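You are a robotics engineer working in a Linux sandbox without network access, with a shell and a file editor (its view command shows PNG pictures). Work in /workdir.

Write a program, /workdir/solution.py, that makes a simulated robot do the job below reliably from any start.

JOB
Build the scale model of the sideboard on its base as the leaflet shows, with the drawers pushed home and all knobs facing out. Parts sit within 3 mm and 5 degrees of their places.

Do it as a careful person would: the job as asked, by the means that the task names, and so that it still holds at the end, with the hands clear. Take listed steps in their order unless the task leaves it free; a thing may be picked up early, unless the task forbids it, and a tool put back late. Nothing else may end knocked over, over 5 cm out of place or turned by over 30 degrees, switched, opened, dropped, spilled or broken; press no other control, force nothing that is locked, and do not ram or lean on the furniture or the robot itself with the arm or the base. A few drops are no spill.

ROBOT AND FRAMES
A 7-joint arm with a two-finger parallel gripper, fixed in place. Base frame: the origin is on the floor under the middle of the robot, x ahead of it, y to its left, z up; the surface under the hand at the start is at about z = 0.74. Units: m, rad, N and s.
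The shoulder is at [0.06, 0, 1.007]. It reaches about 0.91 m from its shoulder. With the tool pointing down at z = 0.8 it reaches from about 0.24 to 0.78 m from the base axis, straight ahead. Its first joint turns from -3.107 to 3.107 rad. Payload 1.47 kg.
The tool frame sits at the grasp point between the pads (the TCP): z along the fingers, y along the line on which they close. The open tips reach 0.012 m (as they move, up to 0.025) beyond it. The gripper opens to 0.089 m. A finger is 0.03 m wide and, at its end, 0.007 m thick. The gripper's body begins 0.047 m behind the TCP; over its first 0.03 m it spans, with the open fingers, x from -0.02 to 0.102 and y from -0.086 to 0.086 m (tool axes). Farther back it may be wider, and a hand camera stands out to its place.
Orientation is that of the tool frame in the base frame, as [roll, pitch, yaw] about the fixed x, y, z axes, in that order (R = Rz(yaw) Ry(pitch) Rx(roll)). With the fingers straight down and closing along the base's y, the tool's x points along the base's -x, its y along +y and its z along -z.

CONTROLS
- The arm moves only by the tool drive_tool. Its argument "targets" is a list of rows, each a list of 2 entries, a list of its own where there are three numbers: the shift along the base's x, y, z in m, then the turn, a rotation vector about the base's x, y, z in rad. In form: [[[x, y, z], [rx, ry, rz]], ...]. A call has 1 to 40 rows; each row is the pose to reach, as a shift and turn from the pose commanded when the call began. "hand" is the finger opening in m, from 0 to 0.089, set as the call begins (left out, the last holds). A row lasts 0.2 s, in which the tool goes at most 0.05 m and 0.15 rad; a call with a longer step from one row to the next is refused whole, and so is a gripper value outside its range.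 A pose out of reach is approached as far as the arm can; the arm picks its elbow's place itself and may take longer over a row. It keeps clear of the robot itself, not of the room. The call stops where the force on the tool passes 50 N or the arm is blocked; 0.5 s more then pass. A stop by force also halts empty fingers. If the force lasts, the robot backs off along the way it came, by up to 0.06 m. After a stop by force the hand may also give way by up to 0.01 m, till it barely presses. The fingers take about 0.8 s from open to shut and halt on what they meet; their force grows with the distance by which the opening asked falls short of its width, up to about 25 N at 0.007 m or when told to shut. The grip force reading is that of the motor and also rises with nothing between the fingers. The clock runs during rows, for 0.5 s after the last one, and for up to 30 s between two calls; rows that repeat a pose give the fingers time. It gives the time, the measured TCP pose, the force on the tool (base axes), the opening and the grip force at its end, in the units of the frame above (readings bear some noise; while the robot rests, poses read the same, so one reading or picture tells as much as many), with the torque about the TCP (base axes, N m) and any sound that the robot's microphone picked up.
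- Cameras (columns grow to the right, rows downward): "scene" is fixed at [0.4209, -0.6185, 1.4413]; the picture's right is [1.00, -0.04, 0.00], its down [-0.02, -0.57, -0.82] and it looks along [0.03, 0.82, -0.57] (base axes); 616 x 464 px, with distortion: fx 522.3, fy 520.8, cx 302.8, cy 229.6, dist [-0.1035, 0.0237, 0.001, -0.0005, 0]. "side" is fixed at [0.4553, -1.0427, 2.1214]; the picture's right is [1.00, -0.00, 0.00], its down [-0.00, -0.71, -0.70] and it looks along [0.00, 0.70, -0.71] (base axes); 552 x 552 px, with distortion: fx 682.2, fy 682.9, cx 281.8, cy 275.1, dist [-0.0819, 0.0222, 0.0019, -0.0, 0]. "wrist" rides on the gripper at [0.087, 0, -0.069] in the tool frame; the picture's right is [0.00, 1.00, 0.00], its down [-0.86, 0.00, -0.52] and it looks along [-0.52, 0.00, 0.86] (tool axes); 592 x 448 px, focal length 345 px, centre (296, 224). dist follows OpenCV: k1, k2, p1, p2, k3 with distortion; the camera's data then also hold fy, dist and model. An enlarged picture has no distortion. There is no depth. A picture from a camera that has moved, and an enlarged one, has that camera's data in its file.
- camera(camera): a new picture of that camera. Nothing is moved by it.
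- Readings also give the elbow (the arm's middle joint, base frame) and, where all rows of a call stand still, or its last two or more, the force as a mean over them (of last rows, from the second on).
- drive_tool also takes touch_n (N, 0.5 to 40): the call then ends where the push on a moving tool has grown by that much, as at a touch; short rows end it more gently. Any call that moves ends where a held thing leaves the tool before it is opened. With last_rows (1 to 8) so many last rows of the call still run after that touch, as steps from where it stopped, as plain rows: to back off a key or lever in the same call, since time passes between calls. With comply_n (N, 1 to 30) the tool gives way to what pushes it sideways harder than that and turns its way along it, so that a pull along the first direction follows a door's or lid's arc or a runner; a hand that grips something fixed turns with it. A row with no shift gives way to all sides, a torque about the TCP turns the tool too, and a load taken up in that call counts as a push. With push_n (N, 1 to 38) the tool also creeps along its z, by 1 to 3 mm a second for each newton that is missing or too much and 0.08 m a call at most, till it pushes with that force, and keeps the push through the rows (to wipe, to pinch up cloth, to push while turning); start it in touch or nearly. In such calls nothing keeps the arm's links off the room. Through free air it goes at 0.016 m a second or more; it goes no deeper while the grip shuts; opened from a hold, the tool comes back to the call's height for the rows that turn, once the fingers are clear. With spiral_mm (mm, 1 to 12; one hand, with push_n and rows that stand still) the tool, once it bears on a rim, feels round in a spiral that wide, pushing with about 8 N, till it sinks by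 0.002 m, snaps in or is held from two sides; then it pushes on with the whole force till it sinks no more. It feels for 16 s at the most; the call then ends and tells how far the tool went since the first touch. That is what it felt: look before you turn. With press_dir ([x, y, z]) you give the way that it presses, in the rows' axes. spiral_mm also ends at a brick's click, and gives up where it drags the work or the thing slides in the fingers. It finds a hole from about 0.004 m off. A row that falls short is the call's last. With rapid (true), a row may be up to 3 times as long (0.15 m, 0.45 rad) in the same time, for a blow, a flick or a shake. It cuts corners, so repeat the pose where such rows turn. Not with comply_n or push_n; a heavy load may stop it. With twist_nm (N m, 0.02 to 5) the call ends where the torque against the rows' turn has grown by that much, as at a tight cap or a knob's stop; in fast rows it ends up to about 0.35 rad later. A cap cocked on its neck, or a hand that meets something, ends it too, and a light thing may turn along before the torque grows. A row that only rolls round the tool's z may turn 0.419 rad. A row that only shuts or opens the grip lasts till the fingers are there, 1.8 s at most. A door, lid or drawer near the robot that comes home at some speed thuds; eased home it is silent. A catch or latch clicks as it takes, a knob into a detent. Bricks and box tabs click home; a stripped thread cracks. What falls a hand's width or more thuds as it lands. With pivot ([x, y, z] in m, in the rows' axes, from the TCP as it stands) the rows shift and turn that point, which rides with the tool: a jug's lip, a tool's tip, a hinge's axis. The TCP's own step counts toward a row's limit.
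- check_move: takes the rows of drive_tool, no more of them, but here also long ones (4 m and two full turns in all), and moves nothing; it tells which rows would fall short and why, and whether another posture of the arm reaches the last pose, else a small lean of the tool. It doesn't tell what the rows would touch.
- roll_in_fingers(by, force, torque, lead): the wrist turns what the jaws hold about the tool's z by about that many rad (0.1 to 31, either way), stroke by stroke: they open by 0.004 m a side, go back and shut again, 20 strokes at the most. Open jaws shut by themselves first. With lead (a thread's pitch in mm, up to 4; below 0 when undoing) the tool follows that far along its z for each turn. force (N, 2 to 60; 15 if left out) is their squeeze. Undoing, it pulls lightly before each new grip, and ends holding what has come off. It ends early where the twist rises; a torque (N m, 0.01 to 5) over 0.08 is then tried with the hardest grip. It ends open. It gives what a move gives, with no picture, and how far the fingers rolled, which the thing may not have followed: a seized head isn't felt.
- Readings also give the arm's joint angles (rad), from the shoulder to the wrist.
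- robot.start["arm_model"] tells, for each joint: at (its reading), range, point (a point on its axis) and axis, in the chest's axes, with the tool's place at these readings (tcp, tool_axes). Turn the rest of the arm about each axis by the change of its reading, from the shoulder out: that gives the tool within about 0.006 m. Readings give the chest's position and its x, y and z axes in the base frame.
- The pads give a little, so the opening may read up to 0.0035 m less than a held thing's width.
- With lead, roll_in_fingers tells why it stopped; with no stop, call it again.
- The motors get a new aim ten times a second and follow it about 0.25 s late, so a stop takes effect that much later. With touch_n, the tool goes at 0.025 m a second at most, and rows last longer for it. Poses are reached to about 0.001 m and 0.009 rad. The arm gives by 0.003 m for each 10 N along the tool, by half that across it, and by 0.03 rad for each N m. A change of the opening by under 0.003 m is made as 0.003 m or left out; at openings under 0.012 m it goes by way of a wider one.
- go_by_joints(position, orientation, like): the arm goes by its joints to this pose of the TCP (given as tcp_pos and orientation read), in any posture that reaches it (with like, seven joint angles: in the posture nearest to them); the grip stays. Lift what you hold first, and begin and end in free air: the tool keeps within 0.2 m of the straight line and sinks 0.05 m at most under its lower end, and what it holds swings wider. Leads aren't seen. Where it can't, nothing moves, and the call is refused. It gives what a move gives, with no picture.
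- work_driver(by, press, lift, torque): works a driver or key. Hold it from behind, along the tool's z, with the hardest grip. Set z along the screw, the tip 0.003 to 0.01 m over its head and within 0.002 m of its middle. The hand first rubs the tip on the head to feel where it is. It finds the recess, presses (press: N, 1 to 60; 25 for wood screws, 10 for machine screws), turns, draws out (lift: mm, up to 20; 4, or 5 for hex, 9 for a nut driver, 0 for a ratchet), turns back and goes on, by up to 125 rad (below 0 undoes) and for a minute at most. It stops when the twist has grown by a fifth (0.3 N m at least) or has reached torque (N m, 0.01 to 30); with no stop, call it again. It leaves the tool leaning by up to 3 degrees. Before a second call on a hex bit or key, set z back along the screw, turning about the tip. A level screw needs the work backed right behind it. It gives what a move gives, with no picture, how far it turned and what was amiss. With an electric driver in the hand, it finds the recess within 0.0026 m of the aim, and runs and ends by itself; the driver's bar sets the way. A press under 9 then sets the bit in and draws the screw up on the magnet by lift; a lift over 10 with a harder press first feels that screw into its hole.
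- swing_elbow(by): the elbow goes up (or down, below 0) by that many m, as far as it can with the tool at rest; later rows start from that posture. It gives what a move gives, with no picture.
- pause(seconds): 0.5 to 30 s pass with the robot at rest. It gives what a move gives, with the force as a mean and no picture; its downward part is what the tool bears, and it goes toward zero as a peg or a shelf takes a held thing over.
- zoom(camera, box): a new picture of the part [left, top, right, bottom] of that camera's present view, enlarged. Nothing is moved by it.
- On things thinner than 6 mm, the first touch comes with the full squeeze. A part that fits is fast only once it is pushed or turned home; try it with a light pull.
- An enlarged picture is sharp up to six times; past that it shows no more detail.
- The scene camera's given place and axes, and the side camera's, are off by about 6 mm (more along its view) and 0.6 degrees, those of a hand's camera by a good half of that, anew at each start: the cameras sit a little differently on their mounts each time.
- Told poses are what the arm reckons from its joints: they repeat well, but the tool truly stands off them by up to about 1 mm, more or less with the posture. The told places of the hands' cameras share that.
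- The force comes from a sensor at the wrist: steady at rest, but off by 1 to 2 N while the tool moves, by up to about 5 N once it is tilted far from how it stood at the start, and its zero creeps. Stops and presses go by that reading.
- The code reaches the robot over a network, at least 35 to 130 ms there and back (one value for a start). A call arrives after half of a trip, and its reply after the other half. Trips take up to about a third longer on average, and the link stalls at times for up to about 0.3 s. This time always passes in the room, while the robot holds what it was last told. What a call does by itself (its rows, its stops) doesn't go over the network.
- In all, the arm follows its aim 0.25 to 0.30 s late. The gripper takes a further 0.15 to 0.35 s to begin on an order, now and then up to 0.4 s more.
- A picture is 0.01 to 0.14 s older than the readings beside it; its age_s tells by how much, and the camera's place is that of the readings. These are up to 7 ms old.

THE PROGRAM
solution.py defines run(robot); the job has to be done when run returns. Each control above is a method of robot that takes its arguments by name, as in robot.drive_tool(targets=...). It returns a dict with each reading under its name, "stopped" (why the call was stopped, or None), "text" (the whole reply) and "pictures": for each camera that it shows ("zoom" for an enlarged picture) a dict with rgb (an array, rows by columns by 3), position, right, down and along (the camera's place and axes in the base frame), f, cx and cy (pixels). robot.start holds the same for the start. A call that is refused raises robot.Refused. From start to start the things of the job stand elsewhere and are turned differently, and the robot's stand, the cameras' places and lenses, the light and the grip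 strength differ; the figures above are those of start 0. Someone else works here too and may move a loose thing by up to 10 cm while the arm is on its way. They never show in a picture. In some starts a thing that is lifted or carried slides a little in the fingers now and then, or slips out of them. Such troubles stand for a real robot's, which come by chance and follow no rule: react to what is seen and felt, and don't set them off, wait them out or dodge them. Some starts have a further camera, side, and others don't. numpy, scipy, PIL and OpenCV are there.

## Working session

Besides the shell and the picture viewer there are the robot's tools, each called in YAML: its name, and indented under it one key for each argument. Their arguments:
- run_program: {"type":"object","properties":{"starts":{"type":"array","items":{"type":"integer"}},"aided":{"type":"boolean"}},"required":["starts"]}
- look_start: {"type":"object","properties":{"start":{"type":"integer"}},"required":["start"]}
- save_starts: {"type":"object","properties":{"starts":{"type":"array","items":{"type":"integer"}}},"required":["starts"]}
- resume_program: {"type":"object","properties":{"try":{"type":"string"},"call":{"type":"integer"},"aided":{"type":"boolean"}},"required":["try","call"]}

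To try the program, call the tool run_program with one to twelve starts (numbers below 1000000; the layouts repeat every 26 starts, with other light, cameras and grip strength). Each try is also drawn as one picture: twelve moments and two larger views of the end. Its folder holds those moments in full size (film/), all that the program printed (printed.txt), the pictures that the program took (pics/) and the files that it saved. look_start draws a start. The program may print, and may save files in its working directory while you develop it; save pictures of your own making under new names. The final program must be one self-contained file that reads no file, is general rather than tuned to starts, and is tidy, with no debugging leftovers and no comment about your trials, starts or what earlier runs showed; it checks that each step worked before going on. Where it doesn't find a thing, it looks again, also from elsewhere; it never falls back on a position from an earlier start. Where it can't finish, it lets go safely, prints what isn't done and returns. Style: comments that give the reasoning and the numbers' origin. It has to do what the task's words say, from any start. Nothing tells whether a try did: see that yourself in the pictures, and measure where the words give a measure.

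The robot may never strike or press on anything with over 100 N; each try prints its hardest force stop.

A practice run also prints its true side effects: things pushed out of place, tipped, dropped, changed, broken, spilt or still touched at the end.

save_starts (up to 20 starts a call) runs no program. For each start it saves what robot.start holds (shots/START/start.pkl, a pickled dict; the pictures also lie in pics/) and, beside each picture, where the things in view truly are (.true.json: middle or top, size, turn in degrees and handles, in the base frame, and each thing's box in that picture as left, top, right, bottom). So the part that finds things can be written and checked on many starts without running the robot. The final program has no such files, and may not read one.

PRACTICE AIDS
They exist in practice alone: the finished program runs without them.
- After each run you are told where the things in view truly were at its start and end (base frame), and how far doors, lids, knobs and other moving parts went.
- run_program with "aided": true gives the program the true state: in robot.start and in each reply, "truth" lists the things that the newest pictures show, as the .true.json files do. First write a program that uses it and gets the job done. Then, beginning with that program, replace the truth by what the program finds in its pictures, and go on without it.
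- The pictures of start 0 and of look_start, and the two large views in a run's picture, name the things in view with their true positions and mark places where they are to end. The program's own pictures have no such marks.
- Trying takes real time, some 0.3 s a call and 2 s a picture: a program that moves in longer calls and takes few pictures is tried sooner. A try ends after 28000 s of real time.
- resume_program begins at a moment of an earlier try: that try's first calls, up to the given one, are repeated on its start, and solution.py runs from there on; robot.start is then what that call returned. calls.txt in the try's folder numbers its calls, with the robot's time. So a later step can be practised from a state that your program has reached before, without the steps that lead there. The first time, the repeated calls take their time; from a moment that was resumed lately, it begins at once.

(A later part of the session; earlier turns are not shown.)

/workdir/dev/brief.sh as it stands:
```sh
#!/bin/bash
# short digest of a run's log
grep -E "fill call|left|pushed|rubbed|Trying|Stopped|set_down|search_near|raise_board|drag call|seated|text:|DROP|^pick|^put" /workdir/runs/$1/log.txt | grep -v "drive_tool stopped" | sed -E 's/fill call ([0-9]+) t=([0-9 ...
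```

```bash
cd /workdir && sed -n 331,670p src/f_job.py
```

```text
        views, errors = [self.arm.look(points)] + self.bench.watch(points), []
        for view in views:
            fit = refine([view], guide, place.frame, leeway(1, 1, 0.3, 0.03, 0.03, 0.15), blockers)
            if place.holder and fit.score < 0.8:
                # A holder is loose, and gives way by some mm when a board is raised against it.
                moved = locate([view], guide, place.frame, leeway(10, 10, 0, 0, 0, 4), leeway(2, 2, 0.3, 0.03, 0.03, 1), blockers)
                fit = moved if moved.score > fit.score + 0.1 else fit
            errors.append(place.frame @ inverse(fit.frame) if fit.score > 0.6 else np.eye(4))
            view.told = errors[-1] @ view.told
        views[0].robot = views[0].robot.at(errors[0])
        return views, errors[0]

    def look_in_hand(self, place):
        """Measures how the part sits between the pads; gives the shift of the place, as the arm reckons."""
        part = self.part
        if not self.holding():
            raise Trouble(f"the {part.kind.name} has left the fingers")
        views, error = self.look_round(part, place, self.arm.at @ self.held)
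        tool, others = error @ self.arm.at, self.bench.obstacles(part)
        pivot = tool @ pose((tip_reach(self.grasp.width) - self.grasp.depth / 2) * Z)
        spread = leeway(1.0, 0.7, 1.0, 0.7, 1.0, 0.7)
        fit = refine(views, part.shape, tool @ self.held, spread, others, pivot)
        # Between flat pads it can only slide along them and turn about their normal.
        for span, turn, step in ((10, 15, 1.0), (26, 60, 2.0)):
            if step == 1.0 or fit.score < 0.7:
                slid = locate(views, part.shape, tool @ self.held, leeway(span, 0, span, 0, turn, 0), step * spread,
                              others, pivot, step)
                fit = slid if slid.score > fit.score + 0.03 else fit
        # What tells its ways round apart may have been hidden while it lay. Chance gives a wrong way up to 10 more.
        for turn in part.kind.mistakes() if part.strayed else ():
            other = refine(views, part.shape, fit.frame @ turn, 3 * spread, others, pivot, (5, 2, 1, 0.6))
            if other.evidence > max(fit.evidence, 20) + 20 and angle_between(part.kind.nearest(turn, UPRIGHT), UPRIGHT) > 1:
                self.held, self.origin.frame = inverse(tool) @ other.frame, self.origin.frame @ turn
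                raise Trouble(f"the {part.kind.name} is another way round than it seemed")
        if fit.score < 0.55:
            raise Trouble(f"the {part.kind.name} does not sit in the hand as it should")
        self.held = inverse(tool) @ fit.frame
        return inverse(error)

    def come_over(self, step):
        """Goes over the step's part and measures it from there; gives whether it lies as was planned for."""
        arm, part, before = self.arm, step.part, step.part.frame
        tool = before @ step.tool
        hover = arm.joints.within_reach(shifted(tool, (step.depth + 35) * way_out(tool)))
        stations = [hover]
        if part.kind is PLANK:
            # Its ends are out of sight from the middle.
            stations.insert(0, arm.joints.within_reach(shifted(hover, 150 * hover[:3, 0] * (1, 1, 0) + 70 * Z)))
        views = []
        for station in stations:
            arm.travel(station, self.bench.obstacles(), opening=step.opening)
            views.append(arm.look(part.solids().corners()))
        # One view tells height and tilt less well than they are known, so at first these are held.
        fit = Fit(before)
        for span, turn, slack, grid in ((6, 4, 1, 1.0), (6, 4, 3, 1.0), (20, 15, 2, 2.0)):
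            if fit.score < 0.8:
                found = locate(views, part.shape, before, leeway(span, span, 0, 0, 0, turn),
                               leeway(2, 2, 0.4 * slack, 0.5 * slack, 0.5 * slack, 1.5), self.bench.obstacles(part), step=grid)
                fit = found if found.score > fit.score + 0.05 else fit
        if fit.score < 0.7:
            raise Trouble(f"the {part.kind.name} is not where it was")
        part.frame = fit.frame
        return distance(part.frame, before) < 4 and angle_between(part.frame, before) < 3

    def look_at_seat(self, part, place):
        """Measures a part that has been let go at its place; if the hand hides it, also from the front."""
        arm, views, along = self.arm, [], np.abs(place.way @ place.frame[:3, :3])
        arm.go(arm.joints.within_reach(shifted(arm.aim, 30 * Z)), hand=max(arm.opening, 50.0) / 1000)
        for rolls in (None, (135, -135), (-135, 135)):
            if rolls:
                self.bench.move_to_view(place.frame[:3, 3], 260, rolls=(*rolls, 90, -90, 0), slants=(31, 15))
            views += self.look_round(part, place, place.frame)[0]
            fit = locate(views, part.shape, place.frame, leeway(*(2 + 11 * along), 0, 1.2, 0), leeway(*(1 + along), 1, 1, 1),
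                         self.bench.obstacles(part), place.frame)
            print(f"  seated: {apply(inverse(place.frame), fit.frame[:3, 3]).round(1)} {angle_between(fit.frame, place.frame):.1f} {fit.score:.2f}/{fit.shown:.0f} proud {place.proud(fit.frame, part.shape.points).max():.1f}")  # DEV
            if fit.score > 0.7 and fit.shown > 45:
                break
        if fit.score < 0.6 or not place.holds(fit.frame):
            raise Trouble(f"the {part.kind.name} is not in its place")
        part.frame = fit.frame

    # ------------------------------------------------------------------------ handling

    def raise_board(self, part, raising):
        """Swings a lying board up between the open fingers."""
        arm, start = self.arm, raising.start
        stopped = arm.go(shifted(start, 12 * Z))
        # On a flat surface the tip has to be within 0.8 mm of it, the height of the board's chamfer.
        beyond = 4.0 * raising.flat
        height = arm.feel(shifted(start, -beyond * Z), 3.0) - beyond
        if stopped or height > 2.0:
            raise Trouble(f"the fingers met something on their way to the {part.kind.name}")
        if arm.follow([shifted(tool, (height + 0.3) * raising.flat * Z) for tool in raising.path()] + [raising.end]):
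            raise Trouble(f"the {part.kind.name} cannot be raised")
        part.frame = raising.frame

    def pick(self, part, grasp, place):
        """Takes the part and lifts it free; from inside the place, it is drawn out the way it went in."""
        arm = self.arm
        tool = part.frame @ grasp.tool
        there = distance(arm.aim, tool) < 1
        stopped = not there and arm.go(shifted(tool, (grasp.depth + 5) * way_out(tool)))
        floor = fingers(grasp.width + 5).at(shifted(tool, -2.5 * Z)).gap(self.bench.obstacles()) < 0
        if floor and grasp.depth < 6 and not stopped:
            # The tips ride over a thin edge's chamfer unless they are pressed down beside it; 2.5 mm gives 8 N.
            arm.grip(grasp.width + 5)
            arm.feel(shifted(tool, -4 * Z), 3.0)
            arm.go(shifted(arm.aim, -2.5 * Z))
        elif stopped or not there and arm.feel(tool) > 1.0:
            raise Trouble(f"the fingers met something on their way to the {part.kind.name}")
        # 12 mm under the width gives the full squeeze, and keeps the tips off the bench if they miss.
        arm.grip(grasp.width - 12 if grasp.width > 24 else 0.0)
        self.part, self.grasp, self.held = part, grasp, inverse(grasp.closed)
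        if not self.holding():
            raise Trouble(f"the fingers did not close on the {part.kind.name}")
        if place.holds(part.frame):
            stuck = arm.feel(shifted(tool, -(place.stroke + 5) * place.way), 8.0)
        else:
            self.origin = Place(part.kind, part.frame, -Z, 18, holder=self.bench.holder_of(part))
            stuck = arm.go(shifted(tool, 20 * Z), 10.0)
        if stuck:
            self.release(arm.at @ self.held)
            raise Trouble(f"the {part.kind.name} did not come free")
        arm.aim = arm.at

    def drag(self, part, tool, end):
        """Slides the part over the bench under the fingertips, whose rubber grips better than the bench."""
        arm = self.arm
        arm.go(shifted(tool, 6 * Z))
        arm.feel(shifted(tool, -3 * Z), 4.0)
        held = inverse(part.frame) @ arm.aim
        arm.rub([shifted(frame, (part.frame - frame)[2, 3] * Z) @ held for frame in line(part.frame, end, 5.0)], 6.0)
        part.frame = end
        part.frame = toppled(part)
        arm.go(shifted(arm.aim, 25 * Z))

    def slide_in(self, tool, way, beyond):
        """Feels along the way to the tool pose, giving way to chamfers; gives how far short it ends."""
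        arm, unloaded = self.arm, self.arm.force
        for _ in range(4):
            left = arm.feel(shifted(tool, beyond * way)) - beyond
            if left < 1.2:
                break
            # Pressed 2 mm further, about 5 N, a chamfer pushes towards the opening.
            stop = arm.aim
            arm.follow([shifted(stop, 2.0 * way)] * 2)
            push = arm.force - unloaded
            aside = push - (push @ way) * way
            print(f"  left {left:.1f} push {(push @ tool[:3, :3]).round(1)}")  # DEV
            if np.linalg.norm(aside) < 0.8 and -push @ way > 1.5:
                break
            nudge = 0.5 * aside / max(np.linalg.norm(aside), 0.8)
            tool = shifted(tool, nudge)
            arm.go(shifted(stop, nudge - way))
        return left

    def put(self, place, goal):
        """Brings the held part along the place's way, by touch, and lets it go."""
        arm, part, obstacles = self.arm, self.part, self.bench.obstacles(self.part)

        def tool_at(shift, back):
            return shifted(shift @ goal @ inverse(self.held), place.lift - back * place.way)

        arm.travel(tool_at(np.eye(4), place.stroke + 25), obstacles, part.shape.solids.at(self.held))
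        shift = self.look_in_hand(place)
        across = [axis for axis in goal[:3, :3].T if abs(axis @ place.way) < 0.5]
        # Clearances and chamfers take up about 1 mm, so after two misses it is tried that far to each side.
        for offset in ((0, 0), (0, 0), (1, 0), (-1, 0), (0, 1), (0, -1)):
            for _ in range(3):
                if arm.go(tool_at(shift, place.stroke + 4)):
                    raise Trouble(f"the {part.kind.name} touched something")
                shift = shifted(self.look_in_hand(place), np.dot(offset, across))
                if distance(tool_at(shift, place.stroke + 4), arm.aim) < 2.0:
                    break
            effort, short = self.planner.effort_at(place, goal @ inverse(self.held), self.grasp, obstacles)
            if effort == np.inf:
                raise Trouble(f"the {part.kind.name} has slid too far in the fingers")
            arm.go(tool_at(shift, place.stroke + 3))
            # The walls are loose, and would tip if a drawer were pushed far beyond home.
            left = self.slide_in(tool_at(shift, short), place.way, 0.0 if short else 2.0 if place.lift.any() else 3.5)
            print(f"  left {left:.1f} short {short}")  # DEV
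            if left < 1.2:
                self.release(goal if place.cost else shifted(goal, -short * place.way))
                return
        raise Trouble(f"the {part.kind.name} does not go in")

    def release(self, frame):
        arm = self.arm
        arm.grip(self.grasp.release)
        self.part.frame, self.part = frame, None
        arm.go(shifted(arm.aim, (self.grasp.depth + 6) * way_out(arm.aim)), 15.0)

    def carry_out(self, step, place):
        """Does a step on the way to the place."""
        part = step.part
        if isinstance(step, Drag):
            self.drag(part, part.frame @ step.tool, step.end)
            return
        if step.raising:
            # The way is worked out anew, for the pose that has just been measured.
            raising = self.planner.raising(part, step.grasp, self.bench.obstacles(part), self.planner.slide_to_stop)[1]
            if not raising:
                return
            self.raise_board(part, raising)
        self.pick(part, step.grasp, place)
        self.put(step.place, step.goal)

    def push_home(self, part, place):
        """Pushes the part where it stands proudest, with shut fingertips; gives whether it felt home."""
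        arm, kind = self.arm, part.kind
        # A drawer is pushed by its knob, and the others on top: in the middle, or at an end that is up.
        points = [(0, -46, -3)] if kind is DRAWER else [kind.size * (x, 0, 0.5) for x in (0, -0.35, 0.35)]
        proud = place.proud(part.frame, points)
        point = points[proud.argmax() if np.ptp(proud) > 2 else 0]
        back = -(proud.max() + 6) * place.way
        with supposing(part, place.frame):
            home = self.planner.press_on(part, apply(place.frame, point), place.way, 0.0, [pose(back / 2), pose(back)])
        if home is None:
            raise Trouble(f"the fingers cannot get at the {kind.name}")
        arm.travel(shifted(home, back), self.bench.obstacles(), opening=0.0)
        unloaded = arm.force
        left = arm.feel(shifted(home, 2 * place.way), 4.0) - 2
        touched = left > -2 or (unloaded - arm.force) @ place.way > 1.5
        print(f"  pushed {left:.1f} {touched}")  # DEV
        if left > 1.5 and kind is PLANK:
            # It rests on the tenons. Turns 1 mm apart cannot pass over their 1.2 mm chamfers.
            arm.rub([shifted(arm.aim, spin(Z, 360 * radius)[:3, 0] * radius) for radius in np.linspace(0.5, 3.5, 36)], 5.0)
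            left = (home - arm.at)[:3, 3] @ place.way
            print(f"  rubbed {left:.1f}")  # DEV
        arm.go(shifted(home, back), 15.0)
        return touched and left < 1.5

    def seat(self, part, place):
        """Sees that a part at its place is home, and pushes it if it is not."""
        def proud():
            return place.proud(part.frame, part.shape.points).max()

        for _ in range(3):
            felt_home = proud() > 1.0 and self.push_home(part, place)
            self.look_at_seat(part, place)
            # The pictures tell the depth to about 1.5 mm; a touch is surer.
            if proud() < (4.0 if felt_home else 2.2):
                part.frame, part.seated = place.frame, True
                return
        raise Trouble(f"the {part.kind.name} does not go home")

    def set_down(self, place):
        """Gets the held part out of the hand; gives whether it now stands at a known spot."""
        arm, part = self.arm, self.part
        stuck = place.holds(arm.at @ self.held) and arm.feel(shifted(arm.aim, -place.way * place.stroke), 8.0) > 5
        if not stuck:
            # From another spot the next try is not the same as the one that failed.
            stage = self.planner.way_down(part, self.grasp, self.held, place)
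            for spot, goal in filter(None, (stage, (self.origin, self.origin.frame))):
                with contextlib.suppress(Trouble):
                    if self.holding():
                        self.put(spot, goal)
                        return True
            # It goes in nowhere, so it is lowered onto whatever is at the spot that it came from.
            with contextlib.suppress(Trouble):
                if self.holding():
                    tool = self.origin.frame @ inverse(self.held)
                    arm.travel(shifted(tool, 50 * Z), self.bench.obstacles(part), part.shape.solids.at(self.held))
            if self.holding():
                arm.feel(shifted(arm.aim, (TABLE - 3 - part.shape.solids.at(arm.aim @ self.held).span(Z)[0]) * Z))
        if self.holding():
            self.release(arm.at @ self.held)
        return False

    def recover(self, part, place):
        """Frees the hand and finds out where the part is now."""
        arm = self.arm
        if self.holding() and self.set_down(place):
            return
        spot = (arm.at @ self.held if self.part else part.frame)[:3, 3]
        self.part = None
        arm.go(arm.joints.within_reach(shifted(arm.aim, 40 * way_out(arm.aim))), 15.0)
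        self.bench.find_again(part, spot)

    def fill(self, place):
        """Brings a part home to the place, and begins anew from wherever a mishap leaves it."""
        parts = [part for part in self.bench.parts if part.kind is place.kind and not part.seated]
        part, moved, tried_seating, troubles = parts[0], False, False, []
        stuck = f"no {place.kind.name} can be taken so that it goes in its place"
        for _ in range(20):
            try:
                inside = place.holds(part.frame)
                tried_seating = inside and not tried_seating
                if tried_seating:
                    self.seat(part, place)
                    return
                # After a mishap the same part comes first: it may lean on one of its fellows.
                step = (inside or moved) and self.planner.next_step([part], place)
                step = step or not inside and self.planner.next_step(parts, place)
                if not step:
                    raise Trouble(stuck)
                part, moved = step.part, True
                if self.come_over(step):
                    self.carry_out(step, place)
            except Trouble as trouble:
                print(f"Trying again: {trouble}.")
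                troubles.append(str(trouble))
                self.recover(part, place)
                if troubles.count(stuck) > 1 or troubles.count(troubles[-1]) > 4:
                    raise
        raise Trouble(f"the {place.kind.name} could not be brought home")

    def build(self, steps):
        """Fills the places step by step, and strikes each from its list when it is done."""
        for places in steps:
            # The order within a step is free, and taking the other parts may free one that has fallen among them.
            for last_turn in (False, True):
                for place in list(places):
                    try:
                        self.fill(place.at(self.bench.base.frame))
                        places.remove(place)
                    except Trouble:
                        if last_turn:
                            raise


def run(robot):
    arm = Arm(robot)
    bench = Bench(arm)
    builder, steps = Builder(arm, bench), [list(places) for places in STEPS]
    try:
        arm.unfold()
        bench.survey()
        builder.build(steps)
    except (Trouble, robot.Refused) as trouble:
        print(f"Stopped: {trouble}. Not in place: {', '.join(place.kind.name for places in steps for place in places)}.")
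        with contextlib.suppress(Trouble, robot.Refused):
            if builder.holding():
                builder.set_down(builder.origin)
    else:
        print("The sideboard is built.")
    with contextlib.suppress(Trouble, robot.Refused):
        arm.rise(TABLE + 300)
```

```bash
cd /workdir && cat dev/hook.py dev/drop.py dev/cfg.py dev/t_way.py dev/b.sh; ls runs/029_start52
```

```text
# ---- dev hook
import pickle as _pickle, sys as _sys, traceback as _tb, time as _time
_LOG=open('log.txt','w'); _N=[0]; _REC=[]; _DEPTH=[0]; _T=[0.0]
_print=print
def print(*a):
    _print(*a,file=_LOG); _LOG.flush()
    if str(a[0]).startswith(('Stopped','The sideboard')): _print(str(a[0])[:90])
def _ps(F):
    return '(%.1f %.1f %.1f | %.1f %.1f %.1f)'%(*F[:3,3],*np.degrees(turn_of(F)))
def _name(shape):
    for k,v in globals().items():
        if v is shape or getattr(v,'shape',None) is shape or getattr(v,'full',None) is shape: return k
    return 'guide'
def _wrap(fn):
    def inner(views,shape,start,*a,**k):
        _DEPTH[0]+=1
        try: fit=fn(views,shape,start,*a,**k)
        finally: _DEPTH[0]-=1
        caller=_sys._getframe(1).f_code.co_name
        if _DEPTH[0]==0 and caller not in ('detect','fit_from','<genexpr>'):
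            print('    #%d %s %s %s pics %s score %.2f shown %d d=%s'%(len(_REC),caller,fn.__name__,_name(shape),[v.number for v in views][-3:],fit.score,fit.shown,_ps(inverse(start)@fit.frame)))
            _REC.append(dict(caller=caller,fn=fn.__name__,views=[v.number for v in views],shape=_name(shape),start=start,args=[_plain(x) for x in a],kw={n:_plain(x) for n,x in k.items()},frame=fit.frame,tolds=[v.told for v in views],guide=_plain(shape) if _name(shape)=='guide' and len(shape.points)<4000 else None))
        return fit
    return inner
def _plain(x):
    if isinstance(x,Solids): return ('Solids',x.axes,x.centres,x.halves)
    if isinstance(x,Shape): return ('Shape',_plain(x.solids),*[getattr(x,n).astype(np.float32) for n in ('points','tangents','normals','chamfers','weights')])
    return x
refine=_wrap(refine); locate=_wrap(locate)
_VIEWS=[]; _vinit=View.__init__
_LENSES=[]
def _init(self,picture,lens,robot=Solids()):
    _vinit(self,picture,lens,robot); self.number=len(_VIEWS)
    if lens not in _LENSES: _LENSES.append(lens)
    _VIEWS.append(dict(png=cv2.imencode('.jpg',picture['rgb'],[1,97,cv2.IMWRITE_JPEG_SAMPLING_FACTOR,cv2.IMWRITE_JPEG_SAMPLING_FACTOR_444])[1],told=self.told,f=self.focal,c=self.centre,robot=_plain(robot),lens=_LENSES.index(lens),call=_R[0].n))
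View.__init__=_init
_CALLS=[]
class _Robot:
    def __init__(s,r): s.r=r; s.start=r.start; s.Refused=r.Refused; s.n=0
    def __getattr__(s,name):
        f=getattr(s.r,name)
        def call(**k):
            rep=f(**k); s.n+=1; _T[0]=rep.get('time_s',_T[0])
            _CALLS.append((s.n,name,k,{a:b for a,b in rep.items() if a not in ('pictures','truth')}))
            if rep.get('stopped'): print('      call %d t=%.0f %s stopped: %s F=%s w=%.1f'%(s.n,_T[0],name,rep['stopped'][:150],rep.get('contact_force'),1000*rep.get('gripper_width',0)))
            extra=[l for l in rep.get('text','').split('\n') if any(w in l.lower() for w in ('sound','heard','short','thud','click'))]
            if extra and not rep.get('stopped'): print('      call %d t=%.0f text: %s'%(s.n,_T[0],' | '.join(extra)[:200]))
            return rep
        return call
def _trace(cls,name,show):
    f=getattr(cls,name)
    def inner(self,*a,**k):
        print('%s call %d t=%.0f cpu=%.0f: %s'%(name,_R[0].n,_T[0],_time.process_time(),show(self,*a)))
        return f(self,*a,**k)
    setattr(cls,name,inner)
_R=[None]
_trace(Builder,'pick',lambda s,p,g,pl:'%s at %s tilt %.0f cost %.2f w %.0f d %.0f tool %s'%(p.kind.name,_ps(p.frame),np.degrees(np.arccos(np.clip(p.frame[2,2],-1,1))),g.cost,g.width,g.depth,np.round(s.arm.joints.polar(p.frame@g.tool))))
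_trace(Builder,'put',lambda s,p,g:'%s w=%.1f q=%s'%(_ps(inverse(s.bench.base.frame)@g),s.arm.opening,s.arm.angles.round(1)))
_trace(Builder,'fill',lambda s,p:'===== %s lens %s'%(p.kind.name,_ps(s.arm.camera.lens.offset)))
_trace(Builder,'drag',lambda s,p,t,e:'%s by %s turn %.0f tool %s'%(p.kind.name,(e-p.frame)[:3,3].round(),angle_between(e,p.frame),np.round(s.arm.joints.polar(t))))
_trace(Builder,'raise_board',lambda s,p,r:'flat %s tilt %.0f tool %s'%(r.flat,np.degrees(np.arccos(abs(p.frame[2,1]))),np.round(s.arm.joints.polar(r.start))))
_trace(Builder,'push_home',lambda s,p,pl:'%s'%(p.kind.name))
_trace(Builder,'set_down',lambda s,p:'')
_trace(Arm,'unfold',lambda s:'q=%s'%s.angles.round(1))
_trace(Bench,'find_again',lambda s,p,spot:'%s at %s spot %s'%(p.kind.name,_ps(p.frame),np.round(spot)))
_STATES=[]
def _state(b):
    return dict(base=b.base.frame,fixtures=[(_name(t.shape),t.frame) for t in b.fixtures+b.holders],green=b.green,top=b.top,
        parts=[(_name(p.shape),p.frame,p.seated) for p in b.parts])
_fill=Builder.fill
def _fill2(self,place):
    _STATES.append(_state(self.bench))
    _fill(self,place)
Builder.fill=_fill2
_DROPS=[]; _search_near=Bench.search_near
def _search_near2(self,views,part,middle,*a):
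    _DROPS.append(dict(part=self.parts.index(part),last=pose(middle),h=0,k=0,views=[v.number for v in views],state=_state(self),truth=None))
    _pickle.dump(_DROPS,open('drops.pkl','wb'))
    ok=_search_near(self,views,part,middle,*a)
    _DROPS[-1]['found']=part.frame if ok else None; _pickle.dump(_DROPS,open('drops.pkl','wb'))
    print('  search_near pics',[v.number for v in views],ok,_ps(part.frame),'cpu=%.0f'%_time.process_time())
    return ok
Bench.search_near=_search_near2
_recover=Builder.recover
def _recover2(self,part,place):
    if 0: _print(('trouble t=%.0f %s'%(_T[0],_sys.exc_info()[1]))[:120])
    _R[0].camera(camera='scene')
    _recover(self,part,place)
Builder.recover=_recover2
_run=run
def run(robot):
    _R[0]=_Robot(robot)
    try: _run(_R[0])
    except Exception:
        t=_tb.format_exc(); print(t); _print(t[-400:])
    finally:
        _pickle.dump(dict(views=_VIEWS,rec=_REC,states=_STATES,lenses=[l.offset for l in _LENSES],calls=_CALLS,start={k:v for k,v in robot.start.items() if k!="pictures"}),open('rec.pkl','wb'))
        _print('end t=%.0f cpu=%.0f'%(_T[0],_time.process_time()))
# ---- dev: opens the fingers at a random row of a carry, to exercise the recovery
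_RNG=[None]; _DROPPED=set(); _put=Builder.put; _fill3=Builder.fill
def _put2(self,place,goal):
    arm,part=self.arm,self.part
    if _RNG[0] is None: _RNG[0]=np.random.default_rng(int(abs(self.bench.base.frame[0,3]))+_SEED)
    rng=_RNG[0]
    if id(part) not in _DROPPED and _sys._getframe(1).f_code.co_name=='carry_out':
        _DROPPED.add(id(part))
        if rng.uniform()<_ODDS.get(part.kind.name.split()[-1],0):
            tool=shifted(goal@inverse(self.held),place.lift-(place.stroke+25)*place.way)
            path=arm.free_route(tool,hand(arm.opening)+part.shape.solids.at(self.held),self.bench.obstacles(part))
            k=int(rng.integers(0,min(len(path)-2,_ROWS)))
            if k: arm.follow(path[:k])
            print('DROP',part.kind.name,k,len(path))
            arm.follow(path[k:k+2],hand=min(89,arm.opening+14)/1000)
            raise Trouble('dropped')
    _put(self,place,goal)
Builder.put=_put2
def _fill4(self,place):
    _fill3(self,place)
    if place.kind.name.split()[-1]==_LAST and not any(p.kind.name.split()[-1]==_LAST and not p.seated for p in self.bench.parts): raise _R[0].Refused('enough')
Builder.fill=_fill4
_SEED=1; _ROWS=13; _LAST='shelf'; _ODDS=dict(end=1,divider=0.7,shelf=0.5)
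# evidence of look-alike turns in recorded in-hand / seat fits
from dev.rec import *
for run in sys.argv[1:]:
    V,rec,R=loadrec(run)
    for i,r in enumerate(rec):
        if r['caller'] in ('look_in_hand','look_at_seat','come_over') and r['shape'] in ('END','DIVIDER','DOOR') and r['fn']=='locate':
            kind=globals()[r['shape']]; vs=V.of(r); bl=blockers_of(r)
            turns=[t for t in kind.mistakes() if np.allclose(np.abs(t[:3,:3]),np.eye(3))]
            turns=sorted((kind.nearest(t,np.eye(4)) for t in turns),key=lambda t:(-np.trace(t),*np.diag(t)))
            fits=[refine(vs,kind.shape,r['frame']@t,leeway(.5,.5,.5,.5,.5,.5),bl,reaches=(1,0.6)) for t in turns]
            e=np.array([f.evidence for f in fits])
            print(run[-2:],i,r['caller'][-4:],r['shape'][:3],len(vs),'%.2f'%fits[0].score,round(e[0]),(e[1:]-e[0]).round().astype(int), '<<<' if e[1:].max()>e[0] else '')
#!/bin/bash
# digest of the fills that had trouble
for r in "$@"; do echo "== $r"; /workdir/dev/brief.sh $r 9000 'TRY|Stopped|raise_b|pick.*pick' | sed -E 's/; left [0-9.-]+ push \[[^]]*\]//g; s/ call [0-9]+ t=[0-9]+ text: heard: [a-z, ]+;//g; s/ text: out of reach, approached as far as the arm can: row [0-9]+ \(row [0-9]+://g; s/ \(1 is at the shoulder\)[^)]*\)//g; s/ at its end//g;s/TRY: dropped.;//g; s/ Not in place.*//; s/can be taken so that it goes in its place/../g; s/(found@[0-9]+ False)[^;]*/\1/g; s/(found@[0-9]+) True ([0-9-]+)\.[0-9] ([0-9-]+)\.[0-9] ([0-9-]+)\.[0-9] /\1 \2 \3 \4/g; s/;put; left/ left/g; s/ cost / c/g; s/ proud [0-9.-]+//g; s/pick@[0-9]+ tilt [0-9]+ c[0-9.]+ w [0-9]+ d [0-9]+;DROP [a-z ]+ ([0-9]+) [0-9]+/DROP \1/g' | cut -c1-${W:-600}; done
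calls.txt
drops.pkl
film
film.png
log.txt
pics
printed.txt
rec.pkl
solution.py
```

```bash
cd /workdir && grep -n "" runs/029_start52/log.txt | cut -c1-200 | sed -n 1,140p
```

```text
1:unfold call 0 t=0 cpu=1: q=[ 1.  -0.5 -0.   2.3 -0.   1.3 -2.1]
2:unfold call 14 t=23 cpu=1: q=[-0.  -0.1 -0.9  1.6 -0.2  1.1  0.1]
3:    #0 calibrate locate BASE pics [10] score 1.00 shown 195 d=(2.4 -2.9 -6.3 | 0.1 0.1 -0.4)
4:unfold call 21 t=48 cpu=10: q=[-0.1 -0.6  0.8  2.5  0.8  0.6 -0.6]
5:    #1 calibrate locate BASE pics [11] score 1.00 shown 214 d=(9.1 0.3 -5.0 | -0.0 0.5 -0.5)
6:    #2 calibrate locate BASE pics [12] score 0.99 shown 225 d=(2.6 -6.7 -3.8 | 0.4 0.1 -0.5)
7:    #3 calibrate locate BASE pics [13] score 0.99 shown 214 d=(-3.9 1.6 -4.7 | 0.0 -0.4 -0.4)
8:    #4 calibrate refine BASE pics [11, 12, 13] score 0.98 shown 1458 d=(-0.1 -0.1 -0.0 | 0.0 0.0 -0.1)
9:    #5 take_stock refine BOARD_RACK pics [14, 15, 16] score 0.86 shown 495 d=(-0.7 -0.0 0.8 | -0.1 0.0 -0.0)
10:    #6 take_stock refine TRAY pics [19, 20, 21] score 0.97 shown 588 d=(0.4 1.1 0.3 | 0.1 0.0 -0.1)
11:unfold call 45 t=116 cpu=40: q=[ 0.5  0.3  0.7  2.2  0.6  0.5 -1.4]
12:    #7 take_stock refine WALL_RACK pics [24, 25, 26] score 0.68 shown 409 d=(0.1 -0.7 0.1 | -0.0 0.0 0.0)
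13:    #8 settle locate guide pics [17, 22, 27] score 0.95 shown 5653 d=(-14.5 3.6 5.1 | 0.1 0.2 0.2)
14:    #9 settle locate guide pics [18, 23, 28] score 0.93 shown 6276 d=(12.6 6.9 -5.2 | 0.3 -0.2 -0.0)
15:fill call 55 t=130 cpu=52: ===== end lens (-1.0 -5.9 -6.6 | -0.5 0.2 -0.2)
16:    #10 come_over locate END pics [29] score 0.97 shown 125 d=(0.2 0.3 0.0 | 0.2 -0.2 0.1)
17:pick call 57 t=148 cpu=52: end at (59.3 440.8 800.0 | 3.3 -1.3 130.3) tilt 3 cost 0.00 w 10 d 22 tool [ 90. 439. 848. -50.   2.  -2.]
18:DROP end 5 24
19:Trying again: dropped.
20:find_again call 65 t=160 cpu=52: end at (59.3 440.8 800.0 | 3.3 -1.3 130.3) spot [162. 446. 929.]
21:    #11 follow_holder refine guide pics [37, 38, 39] score 0.77 shown 6099 d=(-0.0 0.1 0.2 | -0.0 0.1 -0.0)
22:    #12 remeasure locate DIVIDER pics [37, 38, 39] score 0.91 shown 1773 d=(3.4 0.2 -0.2 | -0.1 4.0 -0.0)
23:    #13 recognise refine END pics [37, 38, 39] score 0.22 shown 1149 d=(-0.3 -0.5 -0.4 | -0.1 -0.4 -0.1)
24:  recognised [(0.22, 1149, [60.0, 441.0, 800.0]), (0.88, 1309, [155.0, 506.0, 760.0]), (0.88, 1309, [155.0, 506.0, 760.0]), (0.88, 1309, [155.0, 506.0, 760.0])]
25:    #14 remeasure locate NARROW_SHELF pics [37, 38, 39] score 0.51 shown 363 d=(-3.7 0.7 0.3 | 0.4 0.7 -2.3)
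26:  search_near pics [30, 31, 32, 33, 34, 35, 36, 37, 38, 39] True (155.2 506.1 759.6 | 107.1 57.6 -109.7) cpu=103
27:    #15 come_over locate END pics [40] score 0.93 shown 127 d=(-0.0 -0.4 -0.1 | -0.1 0.1 0.1)
28:pick call 83 t=214 cpu=116: end at (-3.4 514.6 800.3 | -1.1 -2.5 -49.6) tilt 3 cost 0.00 w 10 d 22 tool [ 97. 520. 848. 123.  -1.   2.]
29:DROP end 7 33
30:      call 89 t=225 text: heard: thud
31:Trying again: dropped.
32:find_again call 91 t=226 cpu=116: end at (-3.4 514.6 800.3 | -1.1 -2.5 -49.6) spot [132. 515. 929.]
33:    #16 follow_holder refine guide pics [48, 49, 50] score 0.66 shown 3275 d=(-0.3 -0.2 0.2 | -0.3 -0.0 0.6)
34:    #17 follow_holder refine guide pics [48, 49, 50] score 0.71 shown 5911 d=(-0.1 -0.0 0.1 | -0.0 -0.0 0.0)
35:    #18 remeasure locate NARROW_SHELF pics [48, 49, 50] score 0.51 shown 355 d=(-3.0 0.0 -0.1 | 0.6 0.1 -3.1)
36:    #19 remeasure locate END pics [48, 49, 50] score 0.89 shown 1294 d=(0.1 4.9 -0.2 | 0.3 0.1 1.3)
37:    #20 recognise refine END pics [48, 49, 50] score 0.23 shown 1300 d=(0.0 -0.4 0.5 | -0.1 -0.5 0.2)
38:  recognised [(0.23, 1300, [-4.0, 514.0, 801.0]), (0.88, 1107, [59.0, 528.0, 780.0]), (0.88, 1107, [59.0, 528.0, 780.0]), (0.87, 1112, [59.0, 528.0, 780.0])]
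39:    #21 remeasure locate DIVIDER pics [48, 49, 50] score 0.91 shown 1522 d=(5.7 0.3 -0.4 | 0.1 8.3 0.1)
40:    #22 remeasure locate DIVIDER pics [48, 49, 50] score 0.90 shown 1505 d=(-0.1 0.1 -0.1 | 0.1 0.0 0.0)
41:  search_near pics [41, 42, 43, 44, 45, 46, 47, 48, 49, 50] True (59.4 528.1 780.0 | 58.9 -97.3 -109.9) cpu=167
42:    #23 come_over locate END pics [51] score 0.81 shown 56 d=(0.2 0.0 -0.0 | 0.0 -0.0 0.0)
43:pick call 110 t=286 cpu=178: end at (59.3 528.0 780.0 | 58.9 -97.4 -109.9) tilt 90 cost 2.40 w 10 d 22 tool [ 93. 538. 823.  43. -17.  -5.]
44:put call 114 t=293 cpu=178: (-230.0 150.0 7.8 | 69.3 69.2 69.2) w=10.1 q=[ 1.9  0.4 -0.2  2.  -0.3  0.8 -0.4]
45:    #24 look_round refine guide pics [52] score 0.00 shown 0 d=(0.0 0.0 0.0 | 0.0 0.0 0.0)
46:    #25 look_round refine guide pics [53] score 0.99 shown 90 d=(0.1 -0.0 0.1 | 0.0 -0.0 0.0)
47:    #26 look_round refine guide pics [54] score 0.00 shown 0 d=(0.0 0.0 0.0 | 0.0 0.0 0.0)
48:    #27 look_in_hand refine END pics [52, 53, 54] score 0.96 shown 337 d=(0.3 -0.7 -0.2 | -0.3 0.1 0.1)
49:    #28 look_in_hand locate END pics [52, 53, 54] score 0.96 shown 337 d=(0.3 -0.7 -0.2 | -0.3 0.1 0.1)
50:    #29 look_in_hand refine END pics [52, 53, 54] score 0.95 shown 335 d=(0.0 -0.0 0.0 | 0.0 -0.0 -0.0)
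51:    #30 look_in_hand refine END pics [52, 53, 54] score 0.67 shown 433 d=(-0.0 0.0 -0.0 | 0.0 -0.0 -0.0)
52:    #31 look_in_hand refine END pics [52, 53, 54] score 0.65 shown 438 d=(-0.0 -0.0 0.0 | 0.0 0.0 0.0)
53:    #32 look_in_hand refine END pics [52, 53, 54] score 0.96 shown 337 d=(-0.0 -0.0 -0.0 | 0.0 0.0 -0.0)
54:    #33 look_in_hand refine END pics [52, 53, 54] score 0.34 shown 283 d=(1.0 2.1 -2.5 | -2.1 1.1 1.4)
55:    #34 look_in_hand refine END pics [52, 53, 54] score 0.38 shown 289 d=(0.9 -2.8 3.0 | -2.1 -0.7 -1.3)
56:    #35 look_in_hand refine END pics [52, 53, 54] score 0.14 shown 408 d=(0.4 1.1 0.5 | 2.3 -0.2 0.6)
57:    #36 look_in_hand refine END pics [52, 53, 54] score 0.18 shown 403 d=(0.2 -1.9 -1.2 | 2.1 -0.4 -0.0)
58:    #37 look_round refine guide pics [55] score 0.00 shown 0 d=(0.0 0.0 0.0 | 0.0 0.0 0.0)
59:    #38 look_round refine guide pics [56] score 1.00 shown 94 d=(-0.0 -0.0 0.2 | 0.0 -0.0 0.0)
60:    #39 look_round refine guide pics [57] score 0.00 shown 0 d=(0.0 0.0 0.0 | 0.0 0.0 0.0)
61:    #40 look_in_hand refine END pics [55, 56, 57] score 0.96 shown 337 d=(-0.1 0.1 0.1 | -0.0 0.1 -0.0)
62:    #41 look_in_hand locate END pics [55, 56, 57] score 0.96 shown 336 d=(-0.1 0.0 0.1 | 0.1 0.1 -0.0)
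63:    #42 look_in_hand refine END pics [55, 56, 57] score 0.95 shown 334 d=(0.0 -0.0 -0.0 | -0.0 0.0 -0.0)
64:    #43 look_in_hand refine END pics [55, 56, 57] score 0.66 shown 432 d=(-0.0 0.0 -0.0 | 0.0 -0.0 -0.0)
65:    #44 look_in_hand refine END pics [55, 56, 57] score 0.65 shown 437 d=(-0.0 -0.0 0.0 | 0.0 0.0 0.0)
66:    #45 look_in_hand refine END pics [55, 56, 57] score 0.96 shown 337 d=(0.0 0.0 -0.0 | -0.0 0.0 0.0)
67:    #46 look_in_hand refine END pics [55, 56, 57] score 0.42 shown 275 d=(1.0 2.7 -3.5 | -1.1 0.8 1.4)
68:    #47 look_in_hand refine END pics [55, 56, 57] score 0.44 shown 282 d=(1.0 -2.7 3.5 | -1.0 -0.9 -1.3)
69:    #48 look_in_hand refine END pics [55, 56, 57] score 0.18 shown 408 d=(0.8 1.1 0.4 | 0.6 -0.9 1.1)
70:    #49 look_in_hand refine END pics [55, 56, 57] score 0.21 shown 403 d=(0.2 -2.4 -1.1 | 0.2 -0.1 -0.3)
71:      call 125 t=310 drive_tool stopped: stopped in row 11: the force on the tool changed by as much as was asked; the commanded pose now lies on the row's line, as far along as the tool got F=[-0.
72:  left 0.4 short 0
73:    #50 come_over locate END pics [58] score 0.97 shown 63 d=(0.2 0.0 0.1 | -0.1 0.0 0.1)
74:pick call 130 t=321 cpu=181: end at (356.1 613.4 780.0 | 84.8 35.1 35.3) tilt 90 cost 1.50 w 10 d 22 tool [ 60. 666. 785.  75.  58. -16.]
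75:put call 134 t=329 cpu=181: (174.0 -0.0 45.0 | -0.0 -0.0 180.0) w=10.1 q=[ 0.6  1.   0.2  1.3  1.   1.2 -2.2]
76:    #51 look_round refine guide pics [59] score 1.00 shown 64 d=(-0.7 -0.3 0.2 | -0.0 -0.0 -0.0)
77:    #52 look_round refine guide pics [60] score 1.00 shown 90 d=(-0.0 0.1 -0.0 | 0.0 -0.0 -0.0)
78:    #53 look_round refine guide pics [61] score 1.00 shown 71 d=(-0.4 -0.1 0.1 | -0.0 -0.0 -0.0)
79:    #54 look_in_hand refine END pics [59, 60, 61] score 0.50 shown 392 d=(-0.1 -0.6 -0.0 | -0.8 0.2 0.2)
80:    #55 look_in_hand locate END pics [59, 60, 61] score 0.91 shown 407 d=(-0.0 -2.1 -0.6 | -3.0 -0.1 0.2)
81:    #56 look_in_hand refine END pics [59, 60, 61] score 0.82 shown 402 d=(-0.0 -0.0 -0.0 | -0.0 0.0 0.0)
82:    #57 look_in_hand refine END pics [59, 60, 61] score 0.69 shown 403 d=(0.0 -0.0 -0.0 | 0.0 0.0 0.0)
83:    #58 look_in_hand refine END pics [59, 60, 61] score 0.68 shown 411 d=(0.0 0.0 0.0 | 0.0 -0.0 -0.0)
84:    #59 look_in_hand refine END pics [59, 60, 61] score 0.91 shown 407 d=(0.0 0.0 0.0 | -0.0 -0.0 0.0)
85:    #60 look_in_hand refine END pics [59, 60, 61] score 0.26 shown 433 d=(-1.5 -0.8 1.1 | -0.2 -1.6 -0.2)
86:    #61 look_in_hand refine END pics [59, 60, 61] score 0.25 shown 431 d=(-1.0 0.9 -1.3 | -0.2 1.4 -0.3)
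87:    #62 look_in_hand refine END pics [59, 60, 61] score 0.26 shown 429 d=(-1.2 0.1 -1.2 | 0.3 1.8 0.3)
88:    #63 look_in_hand refine END pics [59, 60, 61] score 0.25 shown 437 d=(1.1 1.0 1.1 | 0.1 1.1 -0.2)
89:    #64 look_round refine guide pics [62] score 1.00 shown 59 d=(-0.8 -0.2 0.1 | -0.0 -0.0 -0.0)
90:    #65 look_round refine guide pics [63] score 0.99 shown 83 d=(-0.0 0.1 -0.0 | 0.0 0.0 -0.0)
91:    #66 look_round refine guide pics [64] score 1.00 shown 75 d=(-0.2 0.0 0.1 | -0.0 0.0 -0.0)
92:    #67 look_in_hand refine END pics [62, 63, 64] score 0.90 shown 405 d=(-0.0 0.1 0.1 | -0.0 0.0 0.0)
93:    #68 look_in_hand locate END pics [62, 63, 64] score 0.90 shown 405 d=(-0.0 0.1 0.1 | -0.0 0.0 0.0)
94:    #69 look_in_hand refine END pics [62, 63, 64] score 0.82 shown 400 d=(0.0 -0.0 -0.0 | -0.0 0.0 0.0)
95:    #70 look_in_hand refine END pics [62, 63, 64] score 0.69 shown 401 d=(0.0 -0.0 0.0 | 0.0 0.0 0.0)
96:    #71 look_in_hand refine END pics [62, 63, 64] score 0.66 shown 409 d=(0.0 0.0 0.0 | 0.0 -0.0 0.0)
97:    #72 look_in_hand refine END pics [62, 63, 64] score 0.90 shown 405 d=(-0.0 -0.0 -0.0 | -0.0 0.0 0.0)
98:    #73 look_in_hand refine END pics [62, 63, 64] score 0.25 shown 432 d=(-1.5 -0.5 0.8 | 0.2 -1.6 -0.6)
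99:    #74 look_in_hand refine END pics [62, 63, 64] score 0.24 shown 426 d=(-1.3 0.7 -0.8 | 0.2 1.5 0.6)
100:    #75 look_in_hand refine END pics [62, 63, 64] score 0.25 shown 442 d=(1.3 -0.6 -0.6 | 0.2 -1.3 0.2)
101:    #76 look_in_hand refine END pics [62, 63, 64] score 0.25 shown 438 d=(1.6 0.6 0.6 | 0.3 1.6 -0.3)
102:      call 145 t=348 drive_tool stopped: stopped in row 11: the force on the tool changed by as much as was asked; the commanded pose now lies on the row's line, as far along as the tool got F=[-0
103:  left 0.3 short 0.0
104:    #77 look_round refine guide pics [65] score 0.91 shown 29 d=(-1.1 -0.5 0.1 | -0.0 0.0 0.0)
105:    #78 look_round refine guide pics [66] score 1.00 shown 103 d=(-0.5 0.2 -0.1 | 0.0 -0.0 0.0)
106:    #79 look_round refine guide pics [67] score 0.98 shown 51 d=(-0.5 0.1 0.1 | -0.0 -0.0 0.0)
107:    #80 look_at_seat locate END pics [65, 66, 67] score 0.93 shown 418 d=(-0.1 -0.0 -0.0 | -0.1 0.1 -0.1)
108:  seated: [-0.1 -0.  -0. ] 0.2 0.93/419 proud 0.1
109:fill call 151 t=352 cpu=185: ===== end lens (-1.0 -5.9 -6.6 | -0.5 0.2 -0.2)
110:    #81 come_over locate END pics [68] score 0.96 shown 133 d=(0.1 1.5 -1.6 | 2.2 0.1 -0.1)
111:pick call 154 t=364 cpu=189: end at (161.8 502.8 758.6 | 108.0 54.7 -111.0) tilt 94 cost 2.40 w 80 d 8 tool [ 78. 510. 773. -38.  14.  -6.]
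112:put call 158 t=370 cpu=189: (530.0 -170.0 -22.6 | -105.6 43.8 97.0) w=79.9 q=[ 1.3  0.4 -0.   2.2  0.5  0.6  0.2]
113:    #82 look_round refine guide pics [69] score 0.00 shown 0 d=(-0.0 0.0 0.0 | 0.0 0.0 -0.0)
114:    #83 look_round refine guide pics [70] score 0.00 shown 0 d=(-0.0 0.0 0.0 | 0.0 0.0 -0.0)
115:    #84 look_round refine guide pics [71] score 0.00 shown 0 d=(-0.0 0.0 0.0 | 0.0 0.0 -0.0)
116:    #85 look_in_hand refine END pics [69, 70, 71] score 0.85 shown 275 d=(0.6 -0.2 0.2 | -0.1 0.2 0.3)
117:    #86 look_in_hand locate END pics [69, 70, 71] score 0.85 shown 275 d=(0.6 -0.2 0.2 | -0.1 0.1 0.3)
118:    #87 look_in_hand refine END pics [69, 70, 71] score 0.85 shown 275 d=(0.0 0.0 -0.0 | -0.0 -0.0 -0.0)
119:    #88 look_in_hand refine END pics [69, 70, 71] score 0.50 shown 426 d=(0.0 0.0 0.0 | 0.0 0.0 -0.0)
120:    #89 look_in_hand refine END pics [69, 70, 71] score 0.51 shown 417 d=(0.0 -0.0 -0.0 | 0.0 -0.0 0.0)
121:    #90 look_in_hand refine END pics [69, 70, 71] score 0.85 shown 275 d=(0.0 -0.0 0.0 | -0.0 0.0 0.0)
122:    #91 look_in_hand refine END pics [69, 70, 71] score 0.28 shown 243 d=(-0.6 2.8 -3.4 | -0.6 3.7 2.1)
123:    #92 look_in_hand refine END pics [69, 70, 71] score 0.28 shown 243 d=(-0.6 -2.8 3.4 | -0.6 -3.7 -2.1)
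124:    #93 look_in_hand refine END pics [69, 70, 71] score 0.17 shown 399 d=(1.0 1.1 2.1 | -0.5 2.0 -1.6)
125:    #94 look_in_hand refine END pics [69, 70, 71] score 0.18 shown 388 d=(1.4 -1.0 -2.0 | -0.5 -1.7 2.4)
126:    #95 look_round refine guide pics [72] score 0.00 shown 0 d=(-0.0 0.0 0.0 | 0.0 0.0 -0.0)
127:    #96 look_round refine guide pics [73] score 0.00 shown 0 d=(-0.0 0.0 0.0 | 0.0 0.0 -0.0)
128:    #97 look_round refine guide pics [74] score 0.00 shown 0 d=(-0.0 0.0 0.0 | 0.0 0.0 -0.0)
129:    #98 look_in_hand refine END pics [72, 73, 74] score 0.87 shown 275 d=(0.1 0.2 0.2 | 0.0 -0.0 -0.1)
130:    #99 look_in_hand locate END pics [72, 73, 74] score 0.87 shown 275 d=(0.1 0.2 0.2 | 0.0 -0.0 -0.1)
131:    #100 look_in_hand refine END pics [72, 73, 74] score 0.86 shown 275 d=(0.0 -0.0 -0.0 | -0.0 0.0 0.0)
132:    #101 look_in_hand refine END pics [72, 73, 74] score 0.52 shown 426 d=(0.0 -0.0 0.0 | 0.0 0.0 0.0)
133:    #102 look_in_hand refine END pics [72, 73, 74] score 0.53 shown 417 d=(0.0 0.0 -0.0 | 0.0 -0.0 -0.0)
134:    #103 look_in_hand refine END pics [72, 73, 74] score 0.86 shown 275 d=(0.0 0.0 0.0 | -0.0 -0.0 -0.0)
135:    #104 look_in_hand refine END pics [72, 73, 74] score 0.30 shown 245 d=(-1.0 2.7 -1.8 | -0.4 2.3 2.4)
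136:    #105 look_in_hand refine END pics [72, 73, 74] score 0.30 shown 245 d=(-1.0 -2.7 1.8 | -0.4 -2.3 -2.4)
137:    #106 look_in_hand refine END pics [72, 73, 74] score 0.19 shown 394 d=(1.2 1.5 1.3 | -0.2 1.9 -2.9)
138:    #107 look_in_hand refine END pics [72, 73, 74] score 0.20 shown 385 d=(1.4 -1.4 -1.2 | -0.1 -1.5 2.7)
139:      call 168 t=386 drive_tool stopped: stopped in row 11: the force on the tool changed by as much as was asked; the commanded pose now lies on the row's line, as far along as the tool got F=[-0
140:  left 0.3 short 0
```

```bash
cd /workdir && grep -n "" runs/029_start52/log.txt | grep -v "look_round" | cut -c1-170 | sed -n '/^141:/,/fill call.*divider/p' | grep -v "score 0.[1-5]"; cat dev/rec.py
```

```text
141:    #108 come_over locate END pics [75] score 0.62 shown 102 d=(-0.1 -0.1 -1.1 | 0.1 -0.1 -0.0)
142:    #109 come_over locate END pics [75] score 0.62 shown 102 d=(-0.1 -0.2 -1.1 | 0.1 -0.2 0.1)
143:    #110 come_over locate END pics [75] score 0.62 shown 102 d=(-0.2 0.1 -1.1 | 0.1 -0.1 0.1)
144:Trying again: the end is not where it was.
145:find_again call 174 t=393 cpu=192: end at (668.4 -149.9 749.0 | -72.8 72.8 66.9) spot [ 668. -150.  749.]
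146:unfold call 174 t=393 cpu=192: q=[ 0.8  1.  -1.1  1.6  0.3  0.9  1.4]
148:  recognised [(0.39, 1426, [668.0, -149.0, 749.0]), (0.89, 1360, [668.0, -152.0, 749.0]), (0.89, 1360, [668.0, -152.0, 749.0]), (0.89, 1360, [668.0, -152.0, 749.0])]
149:  search_near pics [76, 77, 78, 79, 80, 81, 82, 83, 84, 85] True (668.3 -152.2 749.6 | -65.5 65.5 71.5) cpu=238
150:    #112 come_over locate END pics [86] score 0.99 shown 102 d=(0.5 0.0 -0.5 | 0.0 0.1 0.0)
151:pick call 195 t=460 cpu=238: end at (668.3 -152.6 749.1 | -65.6 65.7 71.4) tilt 85 cost 3.50 w 80 d 8 tool [-12. 621. 770. -78. -25.  -5.]
152:put call 199 t=466 cpu=238: (-174.0 -0.0 45.0 | 0.0 -0.0 0.0) w=79.9 q=[ 0.1  0.7 -0.2  1.6 -0.4  0.8  1.8]
156:    #116 look_in_hand refine END pics [87, 88, 89] score 0.87 shown 364 d=(0.2 -0.3 -0.4 | 0.0 0.1 -0.1)
157:    #117 look_in_hand locate END pics [87, 88, 89] score 0.87 shown 364 d=(0.2 -0.3 -0.4 | 0.0 0.1 -0.1)
158:    #118 look_in_hand refine END pics [87, 88, 89] score 0.91 shown 362 d=(-0.0 0.0 -0.0 | 0.0 -0.0 -0.0)
159:    #119 look_in_hand refine END pics [87, 88, 89] score 0.70 shown 358 d=(0.0 0.0 0.0 | 0.0 0.0 -0.1)
160:    #120 look_in_hand refine END pics [87, 88, 89] score 0.69 shown 358 d=(0.0 -0.0 -0.0 | 0.0 -0.0 0.1)
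161:    #121 look_in_hand refine END pics [87, 88, 89] score 0.86 shown 364 d=(0.0 -0.0 -0.0 | 0.0 0.0 -0.0)
169:    #129 look_in_hand refine END pics [90, 91, 92] score 0.86 shown 361 d=(0.0 0.0 0.1 | -0.0 0.2 0.0)
170:    #130 look_in_hand locate END pics [90, 91, 92] score 0.87 shown 361 d=(-0.0 0.0 0.1 | -0.0 -0.0 -0.0)
171:    #131 look_in_hand refine END pics [90, 91, 92] score 0.92 shown 359 d=(-0.0 0.0 -0.0 | -0.0 -0.0 -0.0)
172:    #132 look_in_hand refine END pics [90, 91, 92] score 0.69 shown 355 d=(0.0 0.0 -0.0 | 0.0 0.0 -0.1)
173:    #133 look_in_hand refine END pics [90, 91, 92] score 0.69 shown 356 d=(0.0 -0.0 0.0 | 0.0 -0.0 0.1)
174:    #134 look_in_hand refine END pics [90, 91, 92] score 0.86 shown 361 d=(0.0 -0.0 0.0 | -0.0 0.0 0.0)
179:      call 210 t=485 drive_tool stopped: stopped in row 11: the force on the tool changed by as much as was asked; the commanded pose now lies on the row's line, as f
180:  left 0.2 short 0.0
184:    #142 look_at_seat locate END pics [93, 94, 95] score 0.79 shown 279 d=(-0.3 0.2 -0.3 | -0.0 -0.1 0.0)
185:  seated: [-0.3  0.2 -0.3] 0.1 0.79/279 proud -0.2
186:fill call 216 t=488 cpu=242: ===== divider lens (-1.0 -5.9 -6.6 | -0.5 0.2 -0.2)
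from dev.lib import *
def loadrec(run):
    R=pickle.load(open(f'/workdir/runs/{run}/rec.pkl','rb'))
    lenses=[Lens() for l in R['lenses']]
    for l,o in zip(lenses,R['lenses']): l.offset=o
    class L:
        def __getitem__(s,i):
            d=R['views'][i]; t=d['told']
            v=View(dict(rgb=cv2.imdecode(d['png'],1),f=d['f'],cx=d['c'][0],cy=d['c'][1],right=t[:3,0],down=t[:3,1],along=t[:3,2],position=t[:3,3]/1000),lenses[d['lens']],unplain(d['robot'])); v.number=i
            return v
        def __len__(s): return len(R['views'])
        def of(s,r):
            vs=[s[i] for i in r['views']]
            for v,t in zip(vs,r['tolds']): v.told=t
            return vs
    return L(),R['rec'],R
def unplain(x):
    if isinstance(x,tuple) and x and isinstance(x[0],str):
        if x[0]=='Solids': return Solids(*x[1:])
        s=Shape.__new__(Shape); s.solids=unplain(x[1]); s.points,s.tangents,s.normals,s.chamfers,s.weights=[a.astype(float) for a in x[2:]]
        return s
    return x
def shape_of(r):
    if r['shape']=='guide': return unplain(r['guide'])
    g=globals()[r['shape']]
    return g if isinstance(g,Shape) else g.shape
def blockers_of(r): return [unplain(x) for x in r['args'] if isinstance(x,tuple) and isinstance(x[0],str)][0]
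if __name__=='__main__':
    run=sys.argv[1]; V,rec,R=loadrec(run)
    ims=[]
    for a in sys.argv[2:]:
        if a[0]=='r':
            r=rec[int(a[1:])]
            ims+=[draw(v,[Thing(shape_of(r),r['frame'])],1,blockers_of(r)) for v in V.of(r)[-3:]]
        else: ims.append(V[int(a)].image.astype(np.uint8))
    ims=[cv2.resize(i,(592,448)) for i in ims]
    mont(ims,'v/a.png',min(3,len(ims)) if len(ims)!=4 else 2,1.0 if len(ims)<=6 else 0.8)
```

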